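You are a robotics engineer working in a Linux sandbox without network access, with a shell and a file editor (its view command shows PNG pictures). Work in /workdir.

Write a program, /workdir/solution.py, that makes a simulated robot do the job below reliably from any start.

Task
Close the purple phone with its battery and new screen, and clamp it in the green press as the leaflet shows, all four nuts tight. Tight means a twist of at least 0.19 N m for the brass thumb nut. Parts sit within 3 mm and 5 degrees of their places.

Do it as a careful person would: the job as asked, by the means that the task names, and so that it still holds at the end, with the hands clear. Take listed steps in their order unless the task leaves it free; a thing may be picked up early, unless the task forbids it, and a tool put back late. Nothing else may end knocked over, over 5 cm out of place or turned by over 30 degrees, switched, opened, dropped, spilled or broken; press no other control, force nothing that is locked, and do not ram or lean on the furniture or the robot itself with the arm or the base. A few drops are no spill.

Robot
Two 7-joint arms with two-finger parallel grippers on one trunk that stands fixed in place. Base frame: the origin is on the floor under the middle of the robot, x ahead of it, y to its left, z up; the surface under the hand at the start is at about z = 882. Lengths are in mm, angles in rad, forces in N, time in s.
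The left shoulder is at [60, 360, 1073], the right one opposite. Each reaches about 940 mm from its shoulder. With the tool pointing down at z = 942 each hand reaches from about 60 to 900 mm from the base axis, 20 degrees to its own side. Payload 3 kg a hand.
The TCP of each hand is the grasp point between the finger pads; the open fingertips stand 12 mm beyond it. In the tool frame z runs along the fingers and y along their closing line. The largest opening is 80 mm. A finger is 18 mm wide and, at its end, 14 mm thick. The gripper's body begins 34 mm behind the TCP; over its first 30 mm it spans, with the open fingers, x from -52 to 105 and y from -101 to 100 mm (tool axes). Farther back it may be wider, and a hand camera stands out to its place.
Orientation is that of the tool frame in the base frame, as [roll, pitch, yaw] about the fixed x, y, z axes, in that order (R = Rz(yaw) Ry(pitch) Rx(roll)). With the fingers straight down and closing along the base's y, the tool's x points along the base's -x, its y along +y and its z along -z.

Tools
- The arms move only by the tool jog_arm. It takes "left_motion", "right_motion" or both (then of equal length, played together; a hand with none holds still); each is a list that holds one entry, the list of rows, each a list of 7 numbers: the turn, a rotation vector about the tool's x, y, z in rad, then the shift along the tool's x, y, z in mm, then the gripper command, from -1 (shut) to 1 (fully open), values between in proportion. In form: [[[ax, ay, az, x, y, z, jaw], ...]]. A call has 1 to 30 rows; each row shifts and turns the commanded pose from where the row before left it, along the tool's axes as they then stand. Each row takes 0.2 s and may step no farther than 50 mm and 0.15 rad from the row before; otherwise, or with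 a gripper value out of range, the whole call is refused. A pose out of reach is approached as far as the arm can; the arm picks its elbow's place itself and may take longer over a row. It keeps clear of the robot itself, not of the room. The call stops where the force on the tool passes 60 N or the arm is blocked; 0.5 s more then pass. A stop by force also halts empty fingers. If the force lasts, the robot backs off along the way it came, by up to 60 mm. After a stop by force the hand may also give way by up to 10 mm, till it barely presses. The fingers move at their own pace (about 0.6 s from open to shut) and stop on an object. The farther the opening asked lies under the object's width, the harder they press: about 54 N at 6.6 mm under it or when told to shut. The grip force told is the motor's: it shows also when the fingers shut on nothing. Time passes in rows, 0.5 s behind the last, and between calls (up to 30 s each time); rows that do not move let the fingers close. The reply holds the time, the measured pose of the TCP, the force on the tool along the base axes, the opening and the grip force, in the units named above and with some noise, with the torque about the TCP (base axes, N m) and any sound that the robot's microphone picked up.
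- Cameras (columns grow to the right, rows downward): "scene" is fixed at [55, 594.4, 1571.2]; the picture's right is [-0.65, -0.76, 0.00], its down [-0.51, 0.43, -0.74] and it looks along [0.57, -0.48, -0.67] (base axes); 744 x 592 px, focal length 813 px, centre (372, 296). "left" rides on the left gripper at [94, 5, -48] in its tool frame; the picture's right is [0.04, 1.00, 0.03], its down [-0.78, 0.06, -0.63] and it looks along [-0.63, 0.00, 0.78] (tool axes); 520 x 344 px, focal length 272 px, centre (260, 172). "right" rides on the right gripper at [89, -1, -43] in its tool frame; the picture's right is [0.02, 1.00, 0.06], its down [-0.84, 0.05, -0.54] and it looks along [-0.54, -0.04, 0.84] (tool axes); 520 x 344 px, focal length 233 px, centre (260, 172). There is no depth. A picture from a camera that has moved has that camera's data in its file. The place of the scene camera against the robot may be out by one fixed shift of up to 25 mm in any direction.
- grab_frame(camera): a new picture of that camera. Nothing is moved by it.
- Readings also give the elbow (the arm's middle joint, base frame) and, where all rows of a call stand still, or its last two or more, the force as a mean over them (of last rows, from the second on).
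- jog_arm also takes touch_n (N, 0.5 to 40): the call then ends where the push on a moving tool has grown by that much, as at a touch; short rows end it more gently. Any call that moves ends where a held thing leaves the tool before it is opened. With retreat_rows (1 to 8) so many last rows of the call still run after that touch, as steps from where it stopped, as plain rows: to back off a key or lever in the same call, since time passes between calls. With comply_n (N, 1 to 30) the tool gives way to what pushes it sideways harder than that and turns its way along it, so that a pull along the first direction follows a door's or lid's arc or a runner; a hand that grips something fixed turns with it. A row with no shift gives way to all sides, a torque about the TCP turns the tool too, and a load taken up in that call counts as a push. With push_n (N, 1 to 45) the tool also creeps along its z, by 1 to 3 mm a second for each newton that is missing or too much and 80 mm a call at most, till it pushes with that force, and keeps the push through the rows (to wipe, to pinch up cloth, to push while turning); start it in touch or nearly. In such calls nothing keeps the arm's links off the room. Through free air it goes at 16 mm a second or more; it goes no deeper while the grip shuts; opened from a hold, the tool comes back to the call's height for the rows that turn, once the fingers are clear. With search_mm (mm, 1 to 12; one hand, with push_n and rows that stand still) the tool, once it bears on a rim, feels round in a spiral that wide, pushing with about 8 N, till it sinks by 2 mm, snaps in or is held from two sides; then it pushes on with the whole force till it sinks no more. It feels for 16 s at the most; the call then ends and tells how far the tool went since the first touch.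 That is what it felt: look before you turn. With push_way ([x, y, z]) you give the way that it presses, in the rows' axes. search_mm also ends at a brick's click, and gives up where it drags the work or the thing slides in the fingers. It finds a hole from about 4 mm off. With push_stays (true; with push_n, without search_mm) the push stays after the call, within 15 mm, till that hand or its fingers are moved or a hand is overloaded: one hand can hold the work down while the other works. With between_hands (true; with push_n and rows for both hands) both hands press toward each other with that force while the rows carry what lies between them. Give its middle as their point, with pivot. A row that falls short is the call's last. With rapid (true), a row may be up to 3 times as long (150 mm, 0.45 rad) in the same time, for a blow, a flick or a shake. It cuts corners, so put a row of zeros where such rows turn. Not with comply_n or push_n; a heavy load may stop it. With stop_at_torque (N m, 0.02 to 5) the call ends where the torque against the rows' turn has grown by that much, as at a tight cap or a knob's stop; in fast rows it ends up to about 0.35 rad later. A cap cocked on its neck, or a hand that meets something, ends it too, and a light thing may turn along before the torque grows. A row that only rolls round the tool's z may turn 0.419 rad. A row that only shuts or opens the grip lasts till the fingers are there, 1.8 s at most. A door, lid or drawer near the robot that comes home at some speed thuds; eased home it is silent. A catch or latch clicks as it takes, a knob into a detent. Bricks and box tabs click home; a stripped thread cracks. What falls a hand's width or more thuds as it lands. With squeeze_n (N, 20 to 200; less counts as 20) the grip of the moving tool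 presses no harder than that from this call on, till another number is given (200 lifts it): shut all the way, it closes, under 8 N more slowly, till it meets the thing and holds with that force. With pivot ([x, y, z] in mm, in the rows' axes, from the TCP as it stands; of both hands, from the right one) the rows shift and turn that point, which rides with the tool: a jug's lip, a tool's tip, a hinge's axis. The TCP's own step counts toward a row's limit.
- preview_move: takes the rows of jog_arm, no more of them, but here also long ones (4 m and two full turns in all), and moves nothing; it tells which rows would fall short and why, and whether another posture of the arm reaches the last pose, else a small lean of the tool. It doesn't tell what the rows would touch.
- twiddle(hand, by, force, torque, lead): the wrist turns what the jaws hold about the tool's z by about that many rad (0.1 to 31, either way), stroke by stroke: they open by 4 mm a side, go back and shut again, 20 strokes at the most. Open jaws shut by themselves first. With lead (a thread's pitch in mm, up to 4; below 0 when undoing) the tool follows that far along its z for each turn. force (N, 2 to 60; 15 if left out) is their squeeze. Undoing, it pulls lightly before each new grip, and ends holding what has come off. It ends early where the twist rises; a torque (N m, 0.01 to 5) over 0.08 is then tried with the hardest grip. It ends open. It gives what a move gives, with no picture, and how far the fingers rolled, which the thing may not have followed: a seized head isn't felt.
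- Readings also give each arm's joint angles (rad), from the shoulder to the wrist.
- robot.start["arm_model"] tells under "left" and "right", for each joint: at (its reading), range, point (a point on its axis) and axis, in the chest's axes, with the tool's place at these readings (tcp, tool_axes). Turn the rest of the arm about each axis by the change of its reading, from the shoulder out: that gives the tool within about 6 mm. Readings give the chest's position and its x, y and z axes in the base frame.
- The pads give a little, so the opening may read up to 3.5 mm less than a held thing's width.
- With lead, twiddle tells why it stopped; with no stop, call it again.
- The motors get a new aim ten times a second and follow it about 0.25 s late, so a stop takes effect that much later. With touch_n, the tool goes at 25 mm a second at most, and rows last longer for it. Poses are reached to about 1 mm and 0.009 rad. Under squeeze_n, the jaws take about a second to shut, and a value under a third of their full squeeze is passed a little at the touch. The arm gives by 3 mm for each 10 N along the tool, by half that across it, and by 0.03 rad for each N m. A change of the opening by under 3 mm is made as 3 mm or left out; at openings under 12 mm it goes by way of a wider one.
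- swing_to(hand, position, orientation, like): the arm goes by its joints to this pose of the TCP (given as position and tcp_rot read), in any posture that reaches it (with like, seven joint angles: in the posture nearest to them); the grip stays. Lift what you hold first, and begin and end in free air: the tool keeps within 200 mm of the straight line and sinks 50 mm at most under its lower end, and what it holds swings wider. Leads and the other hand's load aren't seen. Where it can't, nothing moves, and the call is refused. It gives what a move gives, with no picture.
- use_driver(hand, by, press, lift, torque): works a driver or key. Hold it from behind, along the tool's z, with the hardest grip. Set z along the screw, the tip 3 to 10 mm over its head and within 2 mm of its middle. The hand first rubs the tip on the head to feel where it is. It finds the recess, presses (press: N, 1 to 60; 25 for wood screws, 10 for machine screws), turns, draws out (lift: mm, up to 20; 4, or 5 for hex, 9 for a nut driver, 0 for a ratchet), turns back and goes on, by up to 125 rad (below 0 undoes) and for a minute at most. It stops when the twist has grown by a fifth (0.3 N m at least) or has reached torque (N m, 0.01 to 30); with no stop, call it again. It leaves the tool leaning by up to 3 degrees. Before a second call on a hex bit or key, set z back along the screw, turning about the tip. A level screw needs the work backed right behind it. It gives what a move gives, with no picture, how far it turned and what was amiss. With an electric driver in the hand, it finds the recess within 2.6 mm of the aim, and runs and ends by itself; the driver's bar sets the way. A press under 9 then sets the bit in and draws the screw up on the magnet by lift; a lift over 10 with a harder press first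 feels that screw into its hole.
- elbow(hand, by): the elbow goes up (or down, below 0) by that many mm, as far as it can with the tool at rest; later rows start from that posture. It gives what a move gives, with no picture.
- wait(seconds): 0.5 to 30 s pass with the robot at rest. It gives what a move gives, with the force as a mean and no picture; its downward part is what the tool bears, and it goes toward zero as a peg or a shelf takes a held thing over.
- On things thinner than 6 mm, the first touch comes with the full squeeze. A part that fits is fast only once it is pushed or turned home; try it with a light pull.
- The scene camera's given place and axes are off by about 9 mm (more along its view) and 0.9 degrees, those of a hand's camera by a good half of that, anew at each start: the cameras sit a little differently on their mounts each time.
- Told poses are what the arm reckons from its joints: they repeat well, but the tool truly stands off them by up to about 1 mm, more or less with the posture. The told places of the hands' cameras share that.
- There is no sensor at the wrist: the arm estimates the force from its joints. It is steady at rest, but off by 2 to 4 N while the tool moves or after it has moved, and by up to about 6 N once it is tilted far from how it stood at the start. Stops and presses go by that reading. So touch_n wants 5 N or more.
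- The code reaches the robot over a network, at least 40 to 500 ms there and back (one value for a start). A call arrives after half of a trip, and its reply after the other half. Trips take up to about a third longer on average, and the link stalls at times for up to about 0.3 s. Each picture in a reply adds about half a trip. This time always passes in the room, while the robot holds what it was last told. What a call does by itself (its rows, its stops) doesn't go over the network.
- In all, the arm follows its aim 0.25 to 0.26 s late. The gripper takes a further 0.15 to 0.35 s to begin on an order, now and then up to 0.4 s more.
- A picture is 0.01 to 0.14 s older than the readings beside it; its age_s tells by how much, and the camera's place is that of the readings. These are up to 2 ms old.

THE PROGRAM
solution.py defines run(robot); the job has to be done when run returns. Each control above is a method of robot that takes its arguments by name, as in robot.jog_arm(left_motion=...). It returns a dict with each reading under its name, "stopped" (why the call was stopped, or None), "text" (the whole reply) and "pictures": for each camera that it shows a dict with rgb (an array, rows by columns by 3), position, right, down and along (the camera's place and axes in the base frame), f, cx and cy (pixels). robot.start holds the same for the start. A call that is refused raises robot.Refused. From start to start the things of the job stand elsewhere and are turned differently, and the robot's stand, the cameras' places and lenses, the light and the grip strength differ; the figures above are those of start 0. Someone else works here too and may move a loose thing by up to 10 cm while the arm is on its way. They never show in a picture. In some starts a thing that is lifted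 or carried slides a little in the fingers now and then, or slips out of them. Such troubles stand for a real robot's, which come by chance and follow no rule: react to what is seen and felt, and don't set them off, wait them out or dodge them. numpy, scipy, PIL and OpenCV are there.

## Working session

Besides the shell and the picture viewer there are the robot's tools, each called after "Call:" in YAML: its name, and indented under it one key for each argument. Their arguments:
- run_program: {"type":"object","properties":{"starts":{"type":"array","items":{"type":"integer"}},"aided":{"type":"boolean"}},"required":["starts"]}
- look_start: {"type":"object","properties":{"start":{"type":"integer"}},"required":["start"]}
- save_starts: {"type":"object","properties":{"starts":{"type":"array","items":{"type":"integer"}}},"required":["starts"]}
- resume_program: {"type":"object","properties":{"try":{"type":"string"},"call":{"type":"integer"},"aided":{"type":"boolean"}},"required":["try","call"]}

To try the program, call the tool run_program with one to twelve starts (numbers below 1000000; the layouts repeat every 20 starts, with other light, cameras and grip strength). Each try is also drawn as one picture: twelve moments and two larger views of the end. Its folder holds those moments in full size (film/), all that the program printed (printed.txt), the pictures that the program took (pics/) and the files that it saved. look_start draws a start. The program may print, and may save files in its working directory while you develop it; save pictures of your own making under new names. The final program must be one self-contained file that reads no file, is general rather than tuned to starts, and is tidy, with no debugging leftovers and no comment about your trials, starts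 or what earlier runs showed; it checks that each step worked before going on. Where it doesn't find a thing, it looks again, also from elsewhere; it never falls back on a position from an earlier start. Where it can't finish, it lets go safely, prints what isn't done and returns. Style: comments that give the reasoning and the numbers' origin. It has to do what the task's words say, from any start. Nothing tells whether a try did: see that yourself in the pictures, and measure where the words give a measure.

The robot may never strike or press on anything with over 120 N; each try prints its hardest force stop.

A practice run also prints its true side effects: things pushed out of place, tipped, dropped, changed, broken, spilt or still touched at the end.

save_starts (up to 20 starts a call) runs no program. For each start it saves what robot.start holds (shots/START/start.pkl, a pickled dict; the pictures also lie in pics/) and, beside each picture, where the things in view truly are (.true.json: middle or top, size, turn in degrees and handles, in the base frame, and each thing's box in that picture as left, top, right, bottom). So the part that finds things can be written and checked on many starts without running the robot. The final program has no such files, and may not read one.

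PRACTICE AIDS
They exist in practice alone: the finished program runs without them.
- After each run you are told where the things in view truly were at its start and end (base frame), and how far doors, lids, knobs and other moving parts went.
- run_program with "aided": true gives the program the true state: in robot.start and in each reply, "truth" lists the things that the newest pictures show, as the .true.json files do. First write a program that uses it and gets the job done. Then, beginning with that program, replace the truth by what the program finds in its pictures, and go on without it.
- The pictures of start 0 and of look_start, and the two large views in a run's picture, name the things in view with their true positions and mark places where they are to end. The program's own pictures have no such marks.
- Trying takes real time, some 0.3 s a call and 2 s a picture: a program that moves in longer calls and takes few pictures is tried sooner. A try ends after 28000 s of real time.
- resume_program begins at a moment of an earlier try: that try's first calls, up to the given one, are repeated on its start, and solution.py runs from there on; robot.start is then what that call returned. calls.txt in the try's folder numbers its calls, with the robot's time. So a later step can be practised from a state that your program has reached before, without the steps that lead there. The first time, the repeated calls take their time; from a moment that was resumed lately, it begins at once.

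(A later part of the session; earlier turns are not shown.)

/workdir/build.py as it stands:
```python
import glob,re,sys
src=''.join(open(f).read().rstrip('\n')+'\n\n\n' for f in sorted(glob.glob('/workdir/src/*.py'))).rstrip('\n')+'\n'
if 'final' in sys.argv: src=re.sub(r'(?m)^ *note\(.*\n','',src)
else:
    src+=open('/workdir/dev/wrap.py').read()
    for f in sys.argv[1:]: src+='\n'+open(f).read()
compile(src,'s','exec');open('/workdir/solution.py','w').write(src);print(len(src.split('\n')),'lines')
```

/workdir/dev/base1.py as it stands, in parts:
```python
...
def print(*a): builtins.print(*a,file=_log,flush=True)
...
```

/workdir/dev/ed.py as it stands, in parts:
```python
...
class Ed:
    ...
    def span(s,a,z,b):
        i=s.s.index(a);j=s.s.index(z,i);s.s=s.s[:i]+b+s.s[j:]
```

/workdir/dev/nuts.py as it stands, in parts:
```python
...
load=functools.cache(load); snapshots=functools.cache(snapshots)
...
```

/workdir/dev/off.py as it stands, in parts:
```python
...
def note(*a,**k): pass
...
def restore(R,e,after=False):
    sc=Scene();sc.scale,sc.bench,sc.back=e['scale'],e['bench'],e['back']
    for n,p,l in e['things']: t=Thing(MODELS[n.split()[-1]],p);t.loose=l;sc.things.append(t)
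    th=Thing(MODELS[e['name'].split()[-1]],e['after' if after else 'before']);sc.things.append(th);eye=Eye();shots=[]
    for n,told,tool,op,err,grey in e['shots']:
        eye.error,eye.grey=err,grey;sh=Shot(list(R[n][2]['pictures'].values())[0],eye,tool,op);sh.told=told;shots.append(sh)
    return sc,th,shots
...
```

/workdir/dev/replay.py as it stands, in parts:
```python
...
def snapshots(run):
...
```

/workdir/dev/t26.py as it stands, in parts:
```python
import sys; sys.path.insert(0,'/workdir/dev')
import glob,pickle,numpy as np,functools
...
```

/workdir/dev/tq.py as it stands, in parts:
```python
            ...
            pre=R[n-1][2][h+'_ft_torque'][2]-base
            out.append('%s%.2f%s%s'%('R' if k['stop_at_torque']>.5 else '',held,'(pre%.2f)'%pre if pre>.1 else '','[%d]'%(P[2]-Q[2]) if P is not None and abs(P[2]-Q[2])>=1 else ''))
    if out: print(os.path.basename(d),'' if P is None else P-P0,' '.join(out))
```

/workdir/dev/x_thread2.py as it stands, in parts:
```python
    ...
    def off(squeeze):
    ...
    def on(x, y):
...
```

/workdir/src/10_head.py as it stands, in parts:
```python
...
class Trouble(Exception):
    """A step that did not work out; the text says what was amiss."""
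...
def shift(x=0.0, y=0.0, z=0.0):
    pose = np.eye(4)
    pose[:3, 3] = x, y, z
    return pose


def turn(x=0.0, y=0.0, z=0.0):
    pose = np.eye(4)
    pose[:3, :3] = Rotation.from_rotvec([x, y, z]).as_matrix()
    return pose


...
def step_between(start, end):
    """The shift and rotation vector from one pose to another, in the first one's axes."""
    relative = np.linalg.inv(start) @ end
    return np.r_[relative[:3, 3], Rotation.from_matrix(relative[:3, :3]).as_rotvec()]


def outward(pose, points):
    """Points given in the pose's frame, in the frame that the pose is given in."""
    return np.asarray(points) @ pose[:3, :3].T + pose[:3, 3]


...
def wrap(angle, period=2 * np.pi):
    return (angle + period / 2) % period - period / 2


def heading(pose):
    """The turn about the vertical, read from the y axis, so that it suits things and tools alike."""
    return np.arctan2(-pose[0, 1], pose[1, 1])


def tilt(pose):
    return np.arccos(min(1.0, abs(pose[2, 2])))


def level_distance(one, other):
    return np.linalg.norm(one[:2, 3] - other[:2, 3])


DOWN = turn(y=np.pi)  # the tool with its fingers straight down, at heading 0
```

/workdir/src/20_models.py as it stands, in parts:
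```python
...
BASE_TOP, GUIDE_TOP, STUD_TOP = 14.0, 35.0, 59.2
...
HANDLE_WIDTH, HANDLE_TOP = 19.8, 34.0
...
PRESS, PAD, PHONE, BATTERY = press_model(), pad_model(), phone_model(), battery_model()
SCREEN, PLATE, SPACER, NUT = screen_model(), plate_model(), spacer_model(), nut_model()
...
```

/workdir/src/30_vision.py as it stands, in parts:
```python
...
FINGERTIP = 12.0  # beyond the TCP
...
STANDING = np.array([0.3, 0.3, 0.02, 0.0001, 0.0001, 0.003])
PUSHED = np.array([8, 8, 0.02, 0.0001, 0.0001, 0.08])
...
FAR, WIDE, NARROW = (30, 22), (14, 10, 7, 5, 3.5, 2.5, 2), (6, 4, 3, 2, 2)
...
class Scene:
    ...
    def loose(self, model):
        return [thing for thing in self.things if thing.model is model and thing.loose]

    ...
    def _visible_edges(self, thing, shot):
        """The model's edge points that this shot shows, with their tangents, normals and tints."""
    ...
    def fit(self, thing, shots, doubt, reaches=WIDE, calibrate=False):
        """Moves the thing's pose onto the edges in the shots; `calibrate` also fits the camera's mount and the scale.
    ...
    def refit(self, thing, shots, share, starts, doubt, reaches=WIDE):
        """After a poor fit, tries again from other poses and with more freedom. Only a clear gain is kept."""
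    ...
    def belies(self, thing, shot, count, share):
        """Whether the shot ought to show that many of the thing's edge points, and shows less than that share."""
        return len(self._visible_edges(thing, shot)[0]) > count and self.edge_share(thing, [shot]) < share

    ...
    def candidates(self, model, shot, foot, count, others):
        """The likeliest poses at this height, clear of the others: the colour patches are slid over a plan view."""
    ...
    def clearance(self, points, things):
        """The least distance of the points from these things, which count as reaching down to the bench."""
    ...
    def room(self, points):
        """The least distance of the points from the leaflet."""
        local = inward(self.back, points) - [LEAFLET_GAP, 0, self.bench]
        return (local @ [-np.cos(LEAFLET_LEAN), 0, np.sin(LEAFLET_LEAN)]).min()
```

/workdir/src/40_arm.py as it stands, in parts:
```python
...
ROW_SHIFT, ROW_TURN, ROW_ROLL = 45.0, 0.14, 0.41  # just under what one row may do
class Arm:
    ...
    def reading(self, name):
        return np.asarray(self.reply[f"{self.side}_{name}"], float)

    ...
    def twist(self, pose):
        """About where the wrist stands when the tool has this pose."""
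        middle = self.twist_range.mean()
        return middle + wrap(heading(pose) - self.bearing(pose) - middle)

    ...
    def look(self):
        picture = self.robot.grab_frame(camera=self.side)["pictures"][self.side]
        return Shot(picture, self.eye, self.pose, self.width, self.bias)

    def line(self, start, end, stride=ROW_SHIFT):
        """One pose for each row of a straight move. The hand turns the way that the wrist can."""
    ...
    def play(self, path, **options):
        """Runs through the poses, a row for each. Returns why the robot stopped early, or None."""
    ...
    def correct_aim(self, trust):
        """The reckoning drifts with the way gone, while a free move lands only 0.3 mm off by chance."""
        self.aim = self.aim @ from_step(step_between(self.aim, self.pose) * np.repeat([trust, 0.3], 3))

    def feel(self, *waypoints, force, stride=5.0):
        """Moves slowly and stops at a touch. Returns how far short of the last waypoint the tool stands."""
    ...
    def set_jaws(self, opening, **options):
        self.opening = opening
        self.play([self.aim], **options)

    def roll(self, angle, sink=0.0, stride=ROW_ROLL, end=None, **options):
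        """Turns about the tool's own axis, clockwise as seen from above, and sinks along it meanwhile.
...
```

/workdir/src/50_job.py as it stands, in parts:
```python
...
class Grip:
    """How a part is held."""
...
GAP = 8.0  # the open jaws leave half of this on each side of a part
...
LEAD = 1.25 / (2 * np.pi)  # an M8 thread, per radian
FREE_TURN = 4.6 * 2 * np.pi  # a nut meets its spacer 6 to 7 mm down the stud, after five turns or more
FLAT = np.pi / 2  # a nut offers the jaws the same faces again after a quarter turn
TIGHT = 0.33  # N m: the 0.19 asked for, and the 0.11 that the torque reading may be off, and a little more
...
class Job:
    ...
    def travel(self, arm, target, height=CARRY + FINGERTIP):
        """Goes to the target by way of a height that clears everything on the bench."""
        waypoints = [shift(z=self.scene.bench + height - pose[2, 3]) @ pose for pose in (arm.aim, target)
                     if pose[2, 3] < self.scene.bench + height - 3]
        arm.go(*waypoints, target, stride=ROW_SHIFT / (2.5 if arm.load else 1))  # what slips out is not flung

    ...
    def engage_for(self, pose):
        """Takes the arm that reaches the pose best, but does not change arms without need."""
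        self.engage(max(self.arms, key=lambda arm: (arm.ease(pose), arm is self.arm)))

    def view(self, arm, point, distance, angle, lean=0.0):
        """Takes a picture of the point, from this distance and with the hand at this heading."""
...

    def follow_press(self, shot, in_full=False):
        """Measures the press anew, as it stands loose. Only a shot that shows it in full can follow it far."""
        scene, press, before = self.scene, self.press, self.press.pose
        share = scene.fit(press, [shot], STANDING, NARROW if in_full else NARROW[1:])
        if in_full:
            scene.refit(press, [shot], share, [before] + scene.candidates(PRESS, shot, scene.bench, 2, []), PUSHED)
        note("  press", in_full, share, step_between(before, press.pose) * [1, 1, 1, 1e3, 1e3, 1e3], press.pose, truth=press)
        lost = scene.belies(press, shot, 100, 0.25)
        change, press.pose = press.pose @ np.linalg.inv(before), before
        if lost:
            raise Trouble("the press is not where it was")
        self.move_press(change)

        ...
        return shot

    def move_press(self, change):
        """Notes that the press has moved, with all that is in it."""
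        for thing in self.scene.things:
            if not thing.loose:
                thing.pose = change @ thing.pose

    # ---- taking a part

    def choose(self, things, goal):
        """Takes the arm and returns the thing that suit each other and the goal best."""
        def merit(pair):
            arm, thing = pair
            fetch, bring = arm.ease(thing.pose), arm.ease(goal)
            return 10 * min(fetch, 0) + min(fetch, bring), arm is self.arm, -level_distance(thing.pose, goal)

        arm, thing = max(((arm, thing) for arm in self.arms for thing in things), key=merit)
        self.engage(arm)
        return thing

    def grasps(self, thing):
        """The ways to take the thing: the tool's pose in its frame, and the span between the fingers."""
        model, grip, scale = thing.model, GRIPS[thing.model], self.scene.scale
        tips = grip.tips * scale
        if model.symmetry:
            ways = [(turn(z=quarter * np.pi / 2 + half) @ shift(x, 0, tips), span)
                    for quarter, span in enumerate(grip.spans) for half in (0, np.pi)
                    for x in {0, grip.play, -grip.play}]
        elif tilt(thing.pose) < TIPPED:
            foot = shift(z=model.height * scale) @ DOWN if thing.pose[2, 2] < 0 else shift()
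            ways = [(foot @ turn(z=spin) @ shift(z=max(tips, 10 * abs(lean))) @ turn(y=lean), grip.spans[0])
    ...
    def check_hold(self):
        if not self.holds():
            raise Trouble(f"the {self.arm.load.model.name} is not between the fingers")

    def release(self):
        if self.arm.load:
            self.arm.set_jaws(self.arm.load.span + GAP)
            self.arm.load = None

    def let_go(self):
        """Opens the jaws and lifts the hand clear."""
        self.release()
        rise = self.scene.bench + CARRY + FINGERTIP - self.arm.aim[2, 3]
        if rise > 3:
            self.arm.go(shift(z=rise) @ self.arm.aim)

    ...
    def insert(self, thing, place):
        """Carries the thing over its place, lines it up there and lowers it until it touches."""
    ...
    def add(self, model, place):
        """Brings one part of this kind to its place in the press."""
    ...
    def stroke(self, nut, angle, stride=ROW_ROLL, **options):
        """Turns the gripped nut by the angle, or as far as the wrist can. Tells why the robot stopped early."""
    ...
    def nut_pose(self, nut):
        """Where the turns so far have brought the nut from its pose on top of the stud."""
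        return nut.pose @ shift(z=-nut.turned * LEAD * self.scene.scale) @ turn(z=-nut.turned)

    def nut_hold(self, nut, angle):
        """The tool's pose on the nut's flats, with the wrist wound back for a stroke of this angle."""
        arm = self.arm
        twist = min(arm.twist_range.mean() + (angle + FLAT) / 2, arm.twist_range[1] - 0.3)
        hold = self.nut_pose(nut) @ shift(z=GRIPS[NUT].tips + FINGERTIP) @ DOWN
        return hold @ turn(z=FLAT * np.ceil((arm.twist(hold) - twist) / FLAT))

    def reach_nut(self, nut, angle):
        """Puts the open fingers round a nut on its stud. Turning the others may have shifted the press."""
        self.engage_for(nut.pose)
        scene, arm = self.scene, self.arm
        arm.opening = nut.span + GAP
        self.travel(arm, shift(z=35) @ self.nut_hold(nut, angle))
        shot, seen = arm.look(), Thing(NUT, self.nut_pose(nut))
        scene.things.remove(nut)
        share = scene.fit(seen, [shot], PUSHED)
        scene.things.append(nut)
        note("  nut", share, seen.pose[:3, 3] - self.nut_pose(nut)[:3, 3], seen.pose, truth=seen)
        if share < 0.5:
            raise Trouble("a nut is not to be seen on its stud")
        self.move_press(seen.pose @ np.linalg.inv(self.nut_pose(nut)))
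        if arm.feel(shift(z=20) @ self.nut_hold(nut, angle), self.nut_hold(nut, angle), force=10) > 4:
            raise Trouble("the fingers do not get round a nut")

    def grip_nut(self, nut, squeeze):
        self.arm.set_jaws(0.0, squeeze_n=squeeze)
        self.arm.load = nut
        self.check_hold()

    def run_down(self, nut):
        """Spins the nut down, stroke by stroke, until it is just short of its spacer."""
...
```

```bash
cd /workdir && cat dev/ed.py && cp -r src tmp/src_019 && python - <<'E'
import sys; sys.path.insert(0,'dev')
from ed import Ed
with Ed(40) as r:
    r.span('    def roll(self, angle, sink=0.0','        stopped = self.play(path, **options)\n        if abs(','''    def roll(self, start, angle, sink=0.0, stride=ROW_ROLL, **options):
        """Steps to the start, then turns about the tool's axis, clockwise as seen from above, and sinks along it."""
        count = int(abs(angle) / stride) + 1
        path = self.line(self.aim, start)
        path += [start @ shift(z=part * sink) @ turn(z=part * angle) for part in np.arange(1, count + 1) / count]
''')
with Ed(50) as r:
    r('''        self.squeeze = squeeze  # N; 20 is the gentlest there is, 200 the full grip
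''','''        self.squeeze = squeeze
''')
    r.span('GRIPS = {','GAP = 8.0','''GENTLE, FULL = 20, 200  # the least and the greatest squeeze that can be asked for
GRIPS = {
    PAD: Grip([59], 0.8, 2.5, GENTLE, play=20),
    PHONE: Grip([59], 1.2, 3.0, 25, play=20),
    BATTERY: Grip([50, 62], 1.0, 1.8, GENTLE, play=16),
    SCREEN: Grip([58.4], -0.7, 2.0, GENTLE, play=20),  # so thin that the tips reach past it, beside its pedestal
    PLATE: Grip([HANDLE_WIDTH], 11, 8.0, FULL),
    SPACER: Grip([20], 1.2, 3.0, 40),  # these two firmly, or a touch on the stud cocks them between the pads
    NUT: Grip([27.6], 4.0, 5.5, FULL),
}
''')
    r('''TIGHT = 0.33  # N m: the 0.19 asked for, and the 0.11 that the torque reading may be off, and a little more''',
      '''TIGHT = 0.38  # N m: twice the 0.19 asked for, as a twist is read only to about 0.1''')
    r('''        self.scene, self.press = None, None
''','''        self.scene, self.press = None, None
        self.landmark = None  # what shows where the press stands: itself, or the pressure plate once that hides it
''')
    r('''        self.press = scene.things[0]
''','''        self.press = self.landmark = scene.things[0]
''')
    r.span('    def follow_press(','    def move_press(','''    def follow_press(self, shot):
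        """Measures the press anew, as it stands loose."""
        scene, press, before = self.scene, self.press, self.press.pose
        scene.fit(press, [shot], STANDING, NARROW[1:])
        note("  press", scene.edge_share(press, [shot]), step_between(before, press.pose) * [1, 1, 1, 1e3, 1e3, 1e3], press.pose, truth=press)
        lost = scene.belies(self.landmark, shot, 100, 0.25)
        change, press.pose = press.pose @ np.linalg.inv(before), before
        if lost:
            raise Trouble("the press is not where it was")
        self.move_press(change)

    def look_at_press(self, angle=0.0):
        """Takes a picture of the whole press, in which it can be followed also if it has been pushed far."""
        shot = self.view(self.arm, outward(self.press.pose, [-10, 0, BASE_TOP]), 190, heading(self.press.pose) + angle)
        self.move_press(self.scene.pushed(self.landmark, shot))
        self.follow_press(shot)
        return shot

''')
    r('''            # All in mm of clearance, of which 5 are plenty. A straight wrist and a square hold settle the ties.
            return (min(scene.clearance(points, others), 5) + 0.25 * min(scene.room(points), 20)''',
'''            clearance = scene.clearance(points, others)
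            # All in mm of clearance, of which 1 is little and 5 are plenty. A straight wrist and a square hold
            # settle the ties; a leaning hold is the last resort, as the thing must be set down again from it.
            return (min(4 * (clearance - 1), clearance, 5) + 0.25 * min(scene.room(points), 20)''')
    r('- 12 * tilt(grasp))','- 22 * tilt(grasp))')
    r('''            self.arm.set_jaws(self.arm.load.span + GAP)
''','''            self.arm.set_jaws(min(self.arm.load.span, self.arm.width + 3.5) + GAP)
''')
    r('taker.set_jaws(0.0, squeeze_n=GRIPS[NUT].squeeze)','taker.set_jaws(0.0, squeeze_n=GENTLE)')
    r('''        stopped = arm.roll(angle, angle * LEAD * self.scene.scale, stride, **options)
''','''        start = shift(*(arm.pose - arm.aim)[:2, 3]) @ arm.aim  # the stud has drawn the hand toward its axis
        stopped = arm.roll(start, angle, angle * LEAD * self.scene.scale, stride, **options)
''')
    r.span('    def nut_hold(','        shot, seen = arm.look()','''    def nut_hold(self, nut):
        """The tool's pose on the nut's flats, with the wrist wound back."""
        arm, hold = self.arm, self.nut_pose(nut) @ shift(z=GRIPS[NUT].tips + FINGERTIP) @ DOWN
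        return hold @ turn(z=FLAT * np.ceil((arm.twist(hold) - arm.twist_range[1] + 0.3) / FLAT))

    def reach_nut(self, nut):
        """Puts the open fingers round a nut on its stud. Turning the others may have shifted the press."""
        self.engage_for(nut.pose)
        scene, arm = self.scene, self.arm
        arm.opening = nut.span + GAP
        self.travel(arm, shift(z=35) @ self.nut_hold(nut))
''')
    r('arm.feel(shift(z=20) @ self.nut_hold(nut, angle), self.nut_hold(nut, angle), force=10)','arm.feel(shift(z=20) @ self.nut_hold(nut), self.nut_hold(nut), force=10)')
    r.span('    def run_down(','    # ---- the whole','''    def run_down(self, nut):
        """Spins the nut down, stroke by stroke, until it is just short of its spacer or runs stiffly."""
        arm = self.arm
        for _ in range(9):
            self.grip_nut(nut, GENTLE)
            stopped = self.stroke(nut, FREE_TURN - nut.turned, stop_at_torque=0.45)
            self.check_hold()
            self.move_press(shift(*0.7 * (arm.pose - nut.pose)[:2, 3]))  # the feel is truer than the picture
            self.release()
            if stopped or nut.turned > FREE_TURN - 0.5:
                return
            hold = self.nut_hold(nut)
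            back = arm.twist(hold) - arm.twist(arm.aim)
            if arm.roll(hold @ turn(z=back), -back, stop_at_torque=0.6):
                raise Trouble("the open fingers catch on a nut")
            arm.correct_aim(0.5)

    def tighten(self, nut):
        """Turns the nut on by half a turn at most. Tells whether it took the twist of a tight one."""
        arm = self.arm
        for _ in range(3):
            self.grip_nut(nut, FULL)
            # Slowly, as the arm stops late and the press slides on the bench from about 0.6 N m on.
            # And only as far as one call goes, since each call counts the growth of the torque anew.
            if self.stroke(nut, 1.15, 0.04, stop_at_torque=0.32):
                self.stroke(nut, 0.08, 0.03)  # the stop has eased the arm; load it again to read the twist at rest
            self.check_hold()
            held = arm.reading("ft_torque")[2]
            self.release()
            note("  twist", held - arm.reading("ft_torque")[2], nut.turned / 2 / np.pi, truth=nut, level=held - arm.reading("ft_torque")[2] < 0.19)
            if held - arm.reading("ft_torque")[2] > TIGHT:
                return True
        return False

    def clamp(self, nuts):
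        """Takes the nuts crosswise, round after round, so that the plate goes down evenly, until all stay tight."""
        pending, high, failures, failed = list(nuts), list(nuts), 0, False
        for _ in range(60):
            nut = pending.pop(0)
            note("NUT", nuts.index(nut))
            before, tight = nut.turned, False
            try:
                self.let_go()
                if failed:
                    self.look_at_press()
                self.reach_nut(nut)
                if nut in high:
                    self.run_down(nut)
                    high.remove(nut)
                else:
                    tight = self.tighten(nut)
                failed = False
            except Trouble as trouble:
                note("TROUBLE", trouble)
                self.release()
                failures, failed = failures + 1, True
                if failures > 5:
                    raise Trouble(f"the nuts could not be tightened: {trouble}") from trouble
            if nut.turned - before > 0.6:  # more than the give of arm and pads: all four are to be tried again
                pending += [other for other in nuts if other not in pending + [nut]] + [nut]
            elif not tight:
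                pending.append(nut)
            if not pending:
                return
        raise Trouble(f"{len(pending)} of the nuts do not get tight")

''')
    r('        self.add(PLATE,','        self.landmark = self.add(PLATE,')
    r('''        share = scene.fit(seen, [shot], PUSHED)''','''        share = scene.fit(seen, [shot], PUSHED)''')
with Ed(30) as r:
    r('''    def edge_share(self, thing, shots):''','''    def pushed(self, thing, shot):
        """The move over the bench that the thing has made, if it is more than its play; none otherwise."""
        def starts():
            yield known
            for pose in self.candidates(thing.model, shot, known[2, 3], 2, []):
                swing = wrap(heading(pose) - heading(known), thing.model.symmetry)
                yield shift(*pose[:3, 3]) @ turn(z=swing) @ shift(*-known[:3, 3]) @ known

        known = thing.pose
        share = self.refit(thing, [shot], self.fit(thing, [shot], STANDING, NARROW), starts(), PUSHED)
        found, thing.pose = thing.pose, known
        note("  pushed", thing.model.name, share, step_between(known, found) * [1, 1, 1, 1e3, 1e3, 1e3], level=1)
        far = level_distance(known, found) + abs(step_between(known, found)[5]) * thing.model.length / 2 > 2.5
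        return found @ np.linalg.inv(known) if far and share > 0.6 else np.eye(4)

    def edge_share(self, thing, shots):''')
E
cat > dev/t27.py <<'E'
import sys; sys.path.insert(0,'/workdir/dev')
from nuts import *
rng=np.random.default_rng(0)
for run in sys.argv[1:]:
    R=load(run);S=snapshots(run);out=[];bad=0;tot=0;low=[]
    seen=set()
    for e in S:
        if e['who']!='follow_press' or e['n'] in seen: continue
        seen.add(e['n']);sc,th,sh=restore(R,e);sh=sh[0]
        pl=[t for t in sc.things if t.model is PLATE and not t.loose and abs(t.pose[2,3]-th.pose[2,3]-35)<4]
        mark=pl[0] if pl else th
        if sh.opening<78:
            if pl: low.append((len(sc._visible_edges(mark,sh)[0]),round(sc.edge_share(mark,[sh]),2).item()))
            continue
        c=sc.pushed(mark,sh);d=step_between(mark.pose,c@mark.pose)
        out.append('%s%.2f%s'%(mark.model.name[-5:-3],sc.edge_share(mark,[sh]),'' if abs(d).max()<1e-6 else str(d[[0,1,5]])))
        job=Job.__new__(Job);job.scene=sc;job.move_press(c);good=mark.pose
        for size in (3,8,30):
            job.move_press(good@shift(*rng.normal(size=2)*size)@turn(z=rng.normal()*min(size,20)/100)@np.linalg.inv(mark.pose))
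            job.move_press(sc.pushed(mark,sh));d=step_between(good,mark.pose);tot+=1
            if np.hypot(*d[:2])+abs(d[5])*84>3.3: bad+=1;out.append('BAD%d'%size)
    print(run,bad,tot,' '.join(out));print('   held views',low)
E
python dev/t27.py 019_start135 019_start132 019_start127 019_start120
```

```text
import glob
class Ed:
    def __init__(s,n): s.f=glob.glob(f'/workdir/src/{n}*')[0];s.s=open(s.f).read()
    def __enter__(s): return s
    def __exit__(s,t,*a):
        if t is None: open(s.f,'w').write(s.s)
    def __call__(s,a,b):
        assert s.s.count(a)==1,(s.s.count(a),a)
        s.s=s.s.replace(a,b)
    def span(s,a,z,b):
        i=s.s.index(a);j=s.s.index(z,i);s.s=s.s[:i]+b+s.s[j:]
019_start135 5 69 pr0.84 pr0.85 pr0.86 pr0.82 pr0.84 pl0.85 pl0.34 pl0.35 pl0.91 pl0.33 pl0.44 pl0.31 pl0.36 pl0.83 pl0.93 pl0.88 pl0.64 pl0.93 BAD30 pl0.12[-5.28 -6.85 -0.15] pl0.09[-5.14 -6.81 -0.15] BAD3 BAD30 pl0.10[-5.28 -6.92 -0.15] BAD30 pl0.07[-5.23 -6.66 -0.14] pl0.09[-5.23 -6.77 -0.14] BAD3
   held views [(176, 0.37), (83, 0.71), (209, 0.27), (184, 0.38), (173, 0.61), (95, 0.76), (167, 0.29), (136, 0.24), (217, 0.67), (99, 0.31), (195, 0.79), (93, 0.88), (162, 0.31), (121, 0.12), (161, 0.75), (77, 0.99)]
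019_start132 1 48 pr0.91 pr0.85 pr0.74 pr0.85 pr0.84 pl0.88 pl0.80 pl0.92 pl0.84 pl0.78 pl0.89 pl0.82 pl0.73 pl0.79 BAD3 pl0.88 pl0.74
   held views [(199, 0.95), (148, 0.89), (240, 0.68), (232, 0.5), (193, 0.98), (170, 0.99), (197, 0.92), (187, 0.53), (258, 0.96), (217, 0.96), (247, 0.85), (157, 0.77), (156, 0.99), (134, 1.0), (129, 0.99), (128, 1.0), (128, 0.98), (167, 0.99), (133, 0.99), (223, 0.56), (202, 0.49), (196, 0.54), (197, 0.64)]
019_start127 0 51 pr0.86 pr0.92 pr0.45 pr0.87 pr0.91 pl0.66 pl0.30 pl0.28 pl0.32 pl0.44 pl0.40 pl0.19 pl0.25 pl0.49 pl0.26 pl0.56 pl0.65
   held views [(182, 0.55), (110, 0.47), (199, 0.42), (181, 0.15), (169, 0.48), (116, 0.42), (214, 0.1), (183, 0.05), (261, 0.39), (201, 0.39), (215, 0.62), (128, 0.55), (150, 0.15), (113, 0.11), (176, 0.11), (139, 0.17)]
019_start120 0 42 pr0.80 pr0.86 pr0.83 pr0.85 pr0.89 pl0.93 pl0.93 pl0.69 pl0.99 pl0.98 pl0.94 pl0.74 pl1.00 pl0.43
   held views [(212, 0.96), (133, 0.96), (191, 0.82), (160, 0.46), (180, 0.95), (121, 0.9), (183, 0.94), (167, 0.97), (252, 0.96), (179, 0.92), (187, 0.69), (111, 0.88), (154, 0.99), (107, 1.0), (144, 0.99), (114, 0.53)]
```

```bash
cd /workdir && python - <<'E'
import sys; sys.path.insert(0,'dev')
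from ed import Ed
with Ed(30) as r:
    r.span('    def pushed(','    def edge_share(','''    def move_press(self, change):
        """Notes that the press has moved, with all that is in it."""
        for thing in self.things:
            if not thing.loose:
                thing.pose = change @ thing.pose

    def catch_up(self, landmark, shot):
        """Follows the press by its landmark, if that has gone farther than it could by its play on the studs."""
        def starts():
            yield from ((known, NARROW), (known, WIDE))
            for pose in self.candidates(landmark.model, shot, known[2, 3], 2, []):
                swing = wrap(heading(pose) - heading(known), landmark.model.symmetry)
                yield shift(*pose[:3, 3]) @ turn(z=swing) @ shift(*-known[:3, 3]) @ known, WIDE

        known, best, least = landmark.pose, landmark.pose, 0.55
        for start, reaches in starts():
            self.move_press(start @ np.linalg.inv(landmark.pose))
            share = self.fit(landmark, [shot], PUSHED, reaches)
            if share > least:
                best, least = landmark.pose, share + 0.05
            landmark.pose = start
            if share > 0.75:
                break
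        step = step_between(known, best)
        note("  caught", landmark.model.name, least - 0.05, step * [1, 1, 1, 1e3, 1e3, 1e3], level=1)
        far = np.hypot(*step[:2]) + abs(step[5]) * landmark.model.length / 2 > 2.5
        self.move_press((best if far else known) @ np.linalg.inv(landmark.pose))

''')
with Ed(50) as r:
    r.span('    def move_press(','    # ---- taking a part','')
    r('self.move_press(self.scene.pushed(self.landmark, shot))','self.scene.catch_up(self.landmark, shot)')
    r('scene.belies(self.landmark, shot, 100, 0.25)','scene.belies(press, shot, 100, 0.25)')
    r('        self.move_press(change)','        scene.move_press(change)')
    r('        self.move_press(seen.pose','        scene.move_press(seen.pose')
    r('            self.move_press(shift(*0.7','            self.scene.move_press(shift(*0.7')
s=open('dev/t27.py').read()
s=s.replace("c=sc.pushed(mark,sh);d=step_between(mark.pose,c@mark.pose)","was=mark.pose;sc.catch_up(mark,sh);d=step_between(was,mark.pose)")
s=s.replace("job=Job.__new__(Job);job.scene=sc;job.move_press(c);","job=sc;").replace("job.move_press(sc.pushed(mark,sh))","sc.catch_up(mark,sh)").replace(";print('   held views',low)","")
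s=s.replace("sc.edge_share(mark,[sh]),''","L[-1][2],'(%.1f)'%(np.hypot(*L[-1][3][:2])+abs(L[-1][3][5])*.085)+''").replace("rng=","import off;L=[];off.note=lambda *a,**k:L.append(a)\nrng=",1)
open('dev/t27.py','w').write(s)
E
python dev/t27.py 019_start135 019_start132 019_start127 019_start120 & python dev/t27.py 019_start122 019_start126 019_start129 019_start130; wait
```

```text
019_start122 2 42 pr0.92(0.3) pr0.88(0.1) BAD8 BAD30 pr0.92(0.2) pr0.94(0.2) pr0.93(0.4) pl0.97(0.4) pl0.98(1.1) pl0.97(0.3) pl0.98(0.5) pl0.97(0.6) pl0.97(0.7) pl0.97(0.3) pl0.97(0.8) pl0.97(0.8)
019_start126 2 42 pr0.90(0.1) pr0.90(0.2) pr0.91(0.3) pr0.87(0.4) BAD30 pr0.90(0.2) BAD30 pl0.90(0.9) pl0.93(1.3) pl0.97(1.0) pl0.92(1.5) pl0.94(1.1) pl0.94(1.8) pl0.94(1.5) pl0.97(0.4) pl0.96(1.3)
019_start129 6 54 pr0.82(0.3) pr0.88(0.1) BAD30 pr0.89(0.3) pr0.86(0.4) BAD30 pr0.87(0.2) BAD8 BAD30 pl0.93(1.3) pl0.94(1.3) pl0.92(1.4) pl0.91(1.4) BAD3 pl0.92(1.4) pl0.92(1.5) pl0.91(1.4) pl0.90(1.4) pl0.92(1.4) BAD3 pl0.93(1.6) pl0.93(1.8) pl0.94(1.2) pl0.93(1.3)
019_start130 7 45 pr0.76(0.4) BAD8 BAD30 pr0.83(0.1) BAD8 BAD30 pr0.82(0.4) pr0.77(0.2) BAD8 BAD30 pr0.84(0.4) BAD30 pl0.99(1.3) pl0.98(1.4) pl0.98(1.4) pl0.96(1.3) pl0.98(1.3) pl0.99(1.2) pl0.98(1.6) pl0.98(1.3) pl0.99(0.5) pl0.98(1.3)
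019_start135 2 69 pr0.88(0.2) pr0.87(0.3) BAD30 pr0.89(0.3) pr0.85(0.4) pr0.87(0.4) BAD30 pl0.96(0.6) pl0.98(1.0) pl0.98(1.1) pl0.99(0.7) pl0.98(1.2) pl0.97(1.0) pl0.96(1.1) pl0.99(1.0) pl0.97(1.1) pl0.98(0.4) pl0.95(0.4) pl0.91(1.0) pl0.85(0.3) pl0.78[-5.28 -6.85 -0.15] pl0.76[-5.14 -6.81 -0.15] pl0.77[-5.26 -6.92 -0.15] pl0.77[-5.23 -6.66 -0.14] pl0.78[-5.23 -6.77 -0.14]
019_start132 4 48 pr0.91(0.2) pr0.86(0.2) pr0.84(0.5) BAD30 pr0.86(0.2) BAD30 pr0.83(0.2) BAD8 BAD30 pl0.93(0.5) pl0.93(0.9) pl0.94(0.6) pl0.93(0.8) pl0.93(1.0) pl0.92(0.8) pl0.92(1.2) pl0.93(1.0) pl0.93(0.7) pl0.92(0.5) pl0.93(1.0)
019_start127 2 51 pr0.87(0.2) pr0.92(0.1) pr0.90(1.0) pr0.89(0.3) BAD30 pr0.91(0.3) BAD30 pl0.75(0.8) pl0.75(1.2) pl0.71(1.7) pl0.77(1.5) pl0.87(1.0) pl0.89(1.3) pl0.86(1.4) pl0.88(1.4) pl0.94(0.9) pl0.97(1.4) pl0.98(1.2) pl0.99(1.2)
019_start120 2 42 pr0.80(0.4) pr0.87(0.4) pr0.86(0.4) BAD30 pr0.84(0.1) BAD30 pr0.89(0.4) pl0.98(0.6) pl0.98(0.5) pl0.98(1.1) pl0.99(0.5) pl0.98(0.4) pl0.99(0.7) pl0.99(1.6) pl1.00(0.5) pl1.00(0.9)
```

```bash
cd /workdir && cat > dev/t28.py <<'E'
import sys; sys.path.insert(0,'/workdir/dev')
from nuts import *
for run in sys.argv[1:]:
    R=load(run);S=snapshots(run);seen=set()
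    for e in S:
        if e['who']!='follow_press' or e['n'] in seen: continue
        seen.add(e['n']);sc,th,sh=restore(R,e,True);sh=sh[0]
        if sh.opening<78 or any(t.model is PLATE and not t.loose for t in sc.things): continue
        good=th.pose;out=[]
        for p in sc.candidates(PRESS,sh,good[2,3],3,[]):
            st=shift(*p[:3,3])@turn(z=wrap(heading(p)-heading(good)))@shift(*-good[:3,3])@good
            sc.move_press(st@np.linalg.inv(th.pose));o=[step_between(good,st)[[0,1,5]].round(1)]
            for re in (WIDE,FAR+WIDE):
                o.append(round(sc.fit(th,[sh],PUSHED,re),2).item());th.pose=st
            out.append(o)
        print(run,e['n'],*sum(out,[]))
E
python dev/t28.py 019_start130 019_start132
```

```text
019_start130 52 [ 1.  -3.1 -0. ] 0.74 0.73 [129.9 119.9  -0.7] 0.68 0.09 [ 91.6 -22.7  -0.4] 0.06 0.22
019_start130 72 [ 2.7 -2.5 -0. ] 0.81 0.81 [97.4  9.4 -0.8] 0.72 0.21 [212.8   3.4   1.9] 0.15 0.23
019_start130 88 [ 3.5 -1.6 -0. ] 0.81 0.81 [98.2  6.8 -0.8] 0.71 0.24 [196.1   1.1   1.7] 0.18 0.23
019_start130 104 [ 2.2 -2.9 -0. ] 0.77 0.77 [ 92.8 -22.4  -0.4] 0.75 0.13 [198.4   3.2   1.7] 0.13 0.28
019_start130 120 [-6.7 -0.8  0.1] 0.75 0.74 [ 87.4 -20.4  -0.4] 0.78 0.15 [199.9   1.6   1.7] 0.15 0.24
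019_start132 52 [-0.7 -2.   0. ] 0.88 0.88 [ 81.9 179.1  -1.1] 0.81 0.09 [58.2 68.5 -0.2] 0.15 0.22
019_start132 72 [ 4.6 -3.2  0. ] 0.83 0.83 [48.4 93.1  0.3] 0.72 0.14 [ 94.9 -12.5   1. ] 0.12 0.19
019_start132 88 [ 4.9 -0.3  0. ] 0.84 0.84 [48.6 96.1  0.3] 0.74 0.2 [103.3 -15.2   1.1] 0.09 0.24
019_start132 104 [ 3.7 -4.7  0. ] 0.82 0.81 [50.3 95.6  0.3] 0.71 0.18 [181.   79.1   2.6] 0.11 0.21
019_start132 120 [-6.1  0.3  0. ] 0.77 0.78 [48.6 95.   0.3] 0.61 0.11 [87.1 -4.9  0.9] 0.09 0.16
```

```bash
cd /workdir && sed -i 's/sc,th,sh=restore(R,e);sh=sh\[0\]/sc,th,sh=restore(R,e);sh=sh[0];th.loose=False/' dev/t27.py && (python dev/t27.py 019_start135 019_start132 019_start127 019_start120 & python dev/t27.py 019_start122 019_start126 019_start129 019_start130; wait) | sed 's/p[rl][01]\.[0-9]*([0-9.]*) *//g'; python build.py && sed -n '/---- the nuts/,/def nut_pose/p' src/50_job.py
```

```text
019_start122 3 42 BAD30 BAD8 BAD30 
019_start126 0 42 
019_start129 2 54 BAD3 BAD3 
019_start130 0 45 
019_start135 0 69 pl0.78[-5.28 -6.85 -0.15] pl0.76[-5.14 -6.81 -0.15] pl0.77[-5.26 -6.92 -0.15] pl0.77[-5.23 -6.66 -0.14] pl0.78[-5.23 -6.77 -0.14]
019_start132 1 48 BAD8
019_start127 0 51 
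019_start120 5 42 BAD8 BAD30 BAD8 BAD30 BAD30 
1600 lines
    # ---- the nuts

    def stroke(self, nut, angle, stride=ROW_ROLL, **options):
        """Turns the gripped nut by the angle, or as far as the wrist can. Tells why the robot stopped early."""
        arm = self.arm
        before, end = arm.twist(arm.pose), arm.twist_range[0]
        angle = min(angle, before - end - 0.3, 1.1 * (arm.wrist - end - 0.25))  # other joints do a tenth of a roll
        start = shift(*(arm.pose - arm.aim)[:2, 3]) @ arm.aim  # the stud has drawn the hand toward its axis
        stopped = arm.roll(start, angle, angle * LEAD * self.scene.scale, stride, **options)
        nut.turned += before - arm.twist(arm.pose)
        note("  stroke", angle, nut.turned / 2 / np.pi, bool(stopped), arm.pose, arm.reading("ft_force"), arm.wrist, arm.width, truth=nut, level=1)
        return stopped

    def start_thread(self, nut):
        """Gives a nut that bears on its stud a first turn, and tries with a light pull whether it has taken."""
        arm = self.arm
        self.check_hold()
        nut.turned = 0.0
        self.stroke(nut, 2 * np.pi, 0.3)
        seat = shift(z=arm.pose[2, 3] - arm.aim[2, 3]) @ arm.aim
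        arm.play([shift(z=2.5) @ seat] * 2)  # the arm gives by this much at 8 N
        rise = arm.pose[2, 3] - seat[2, 3]
        note("  pull", rise, arm.reading("ft_force"))
        arm.play([seat])
        self.check_hold()
        return rise < 0.7

    def nut_pose(self, nut):
```

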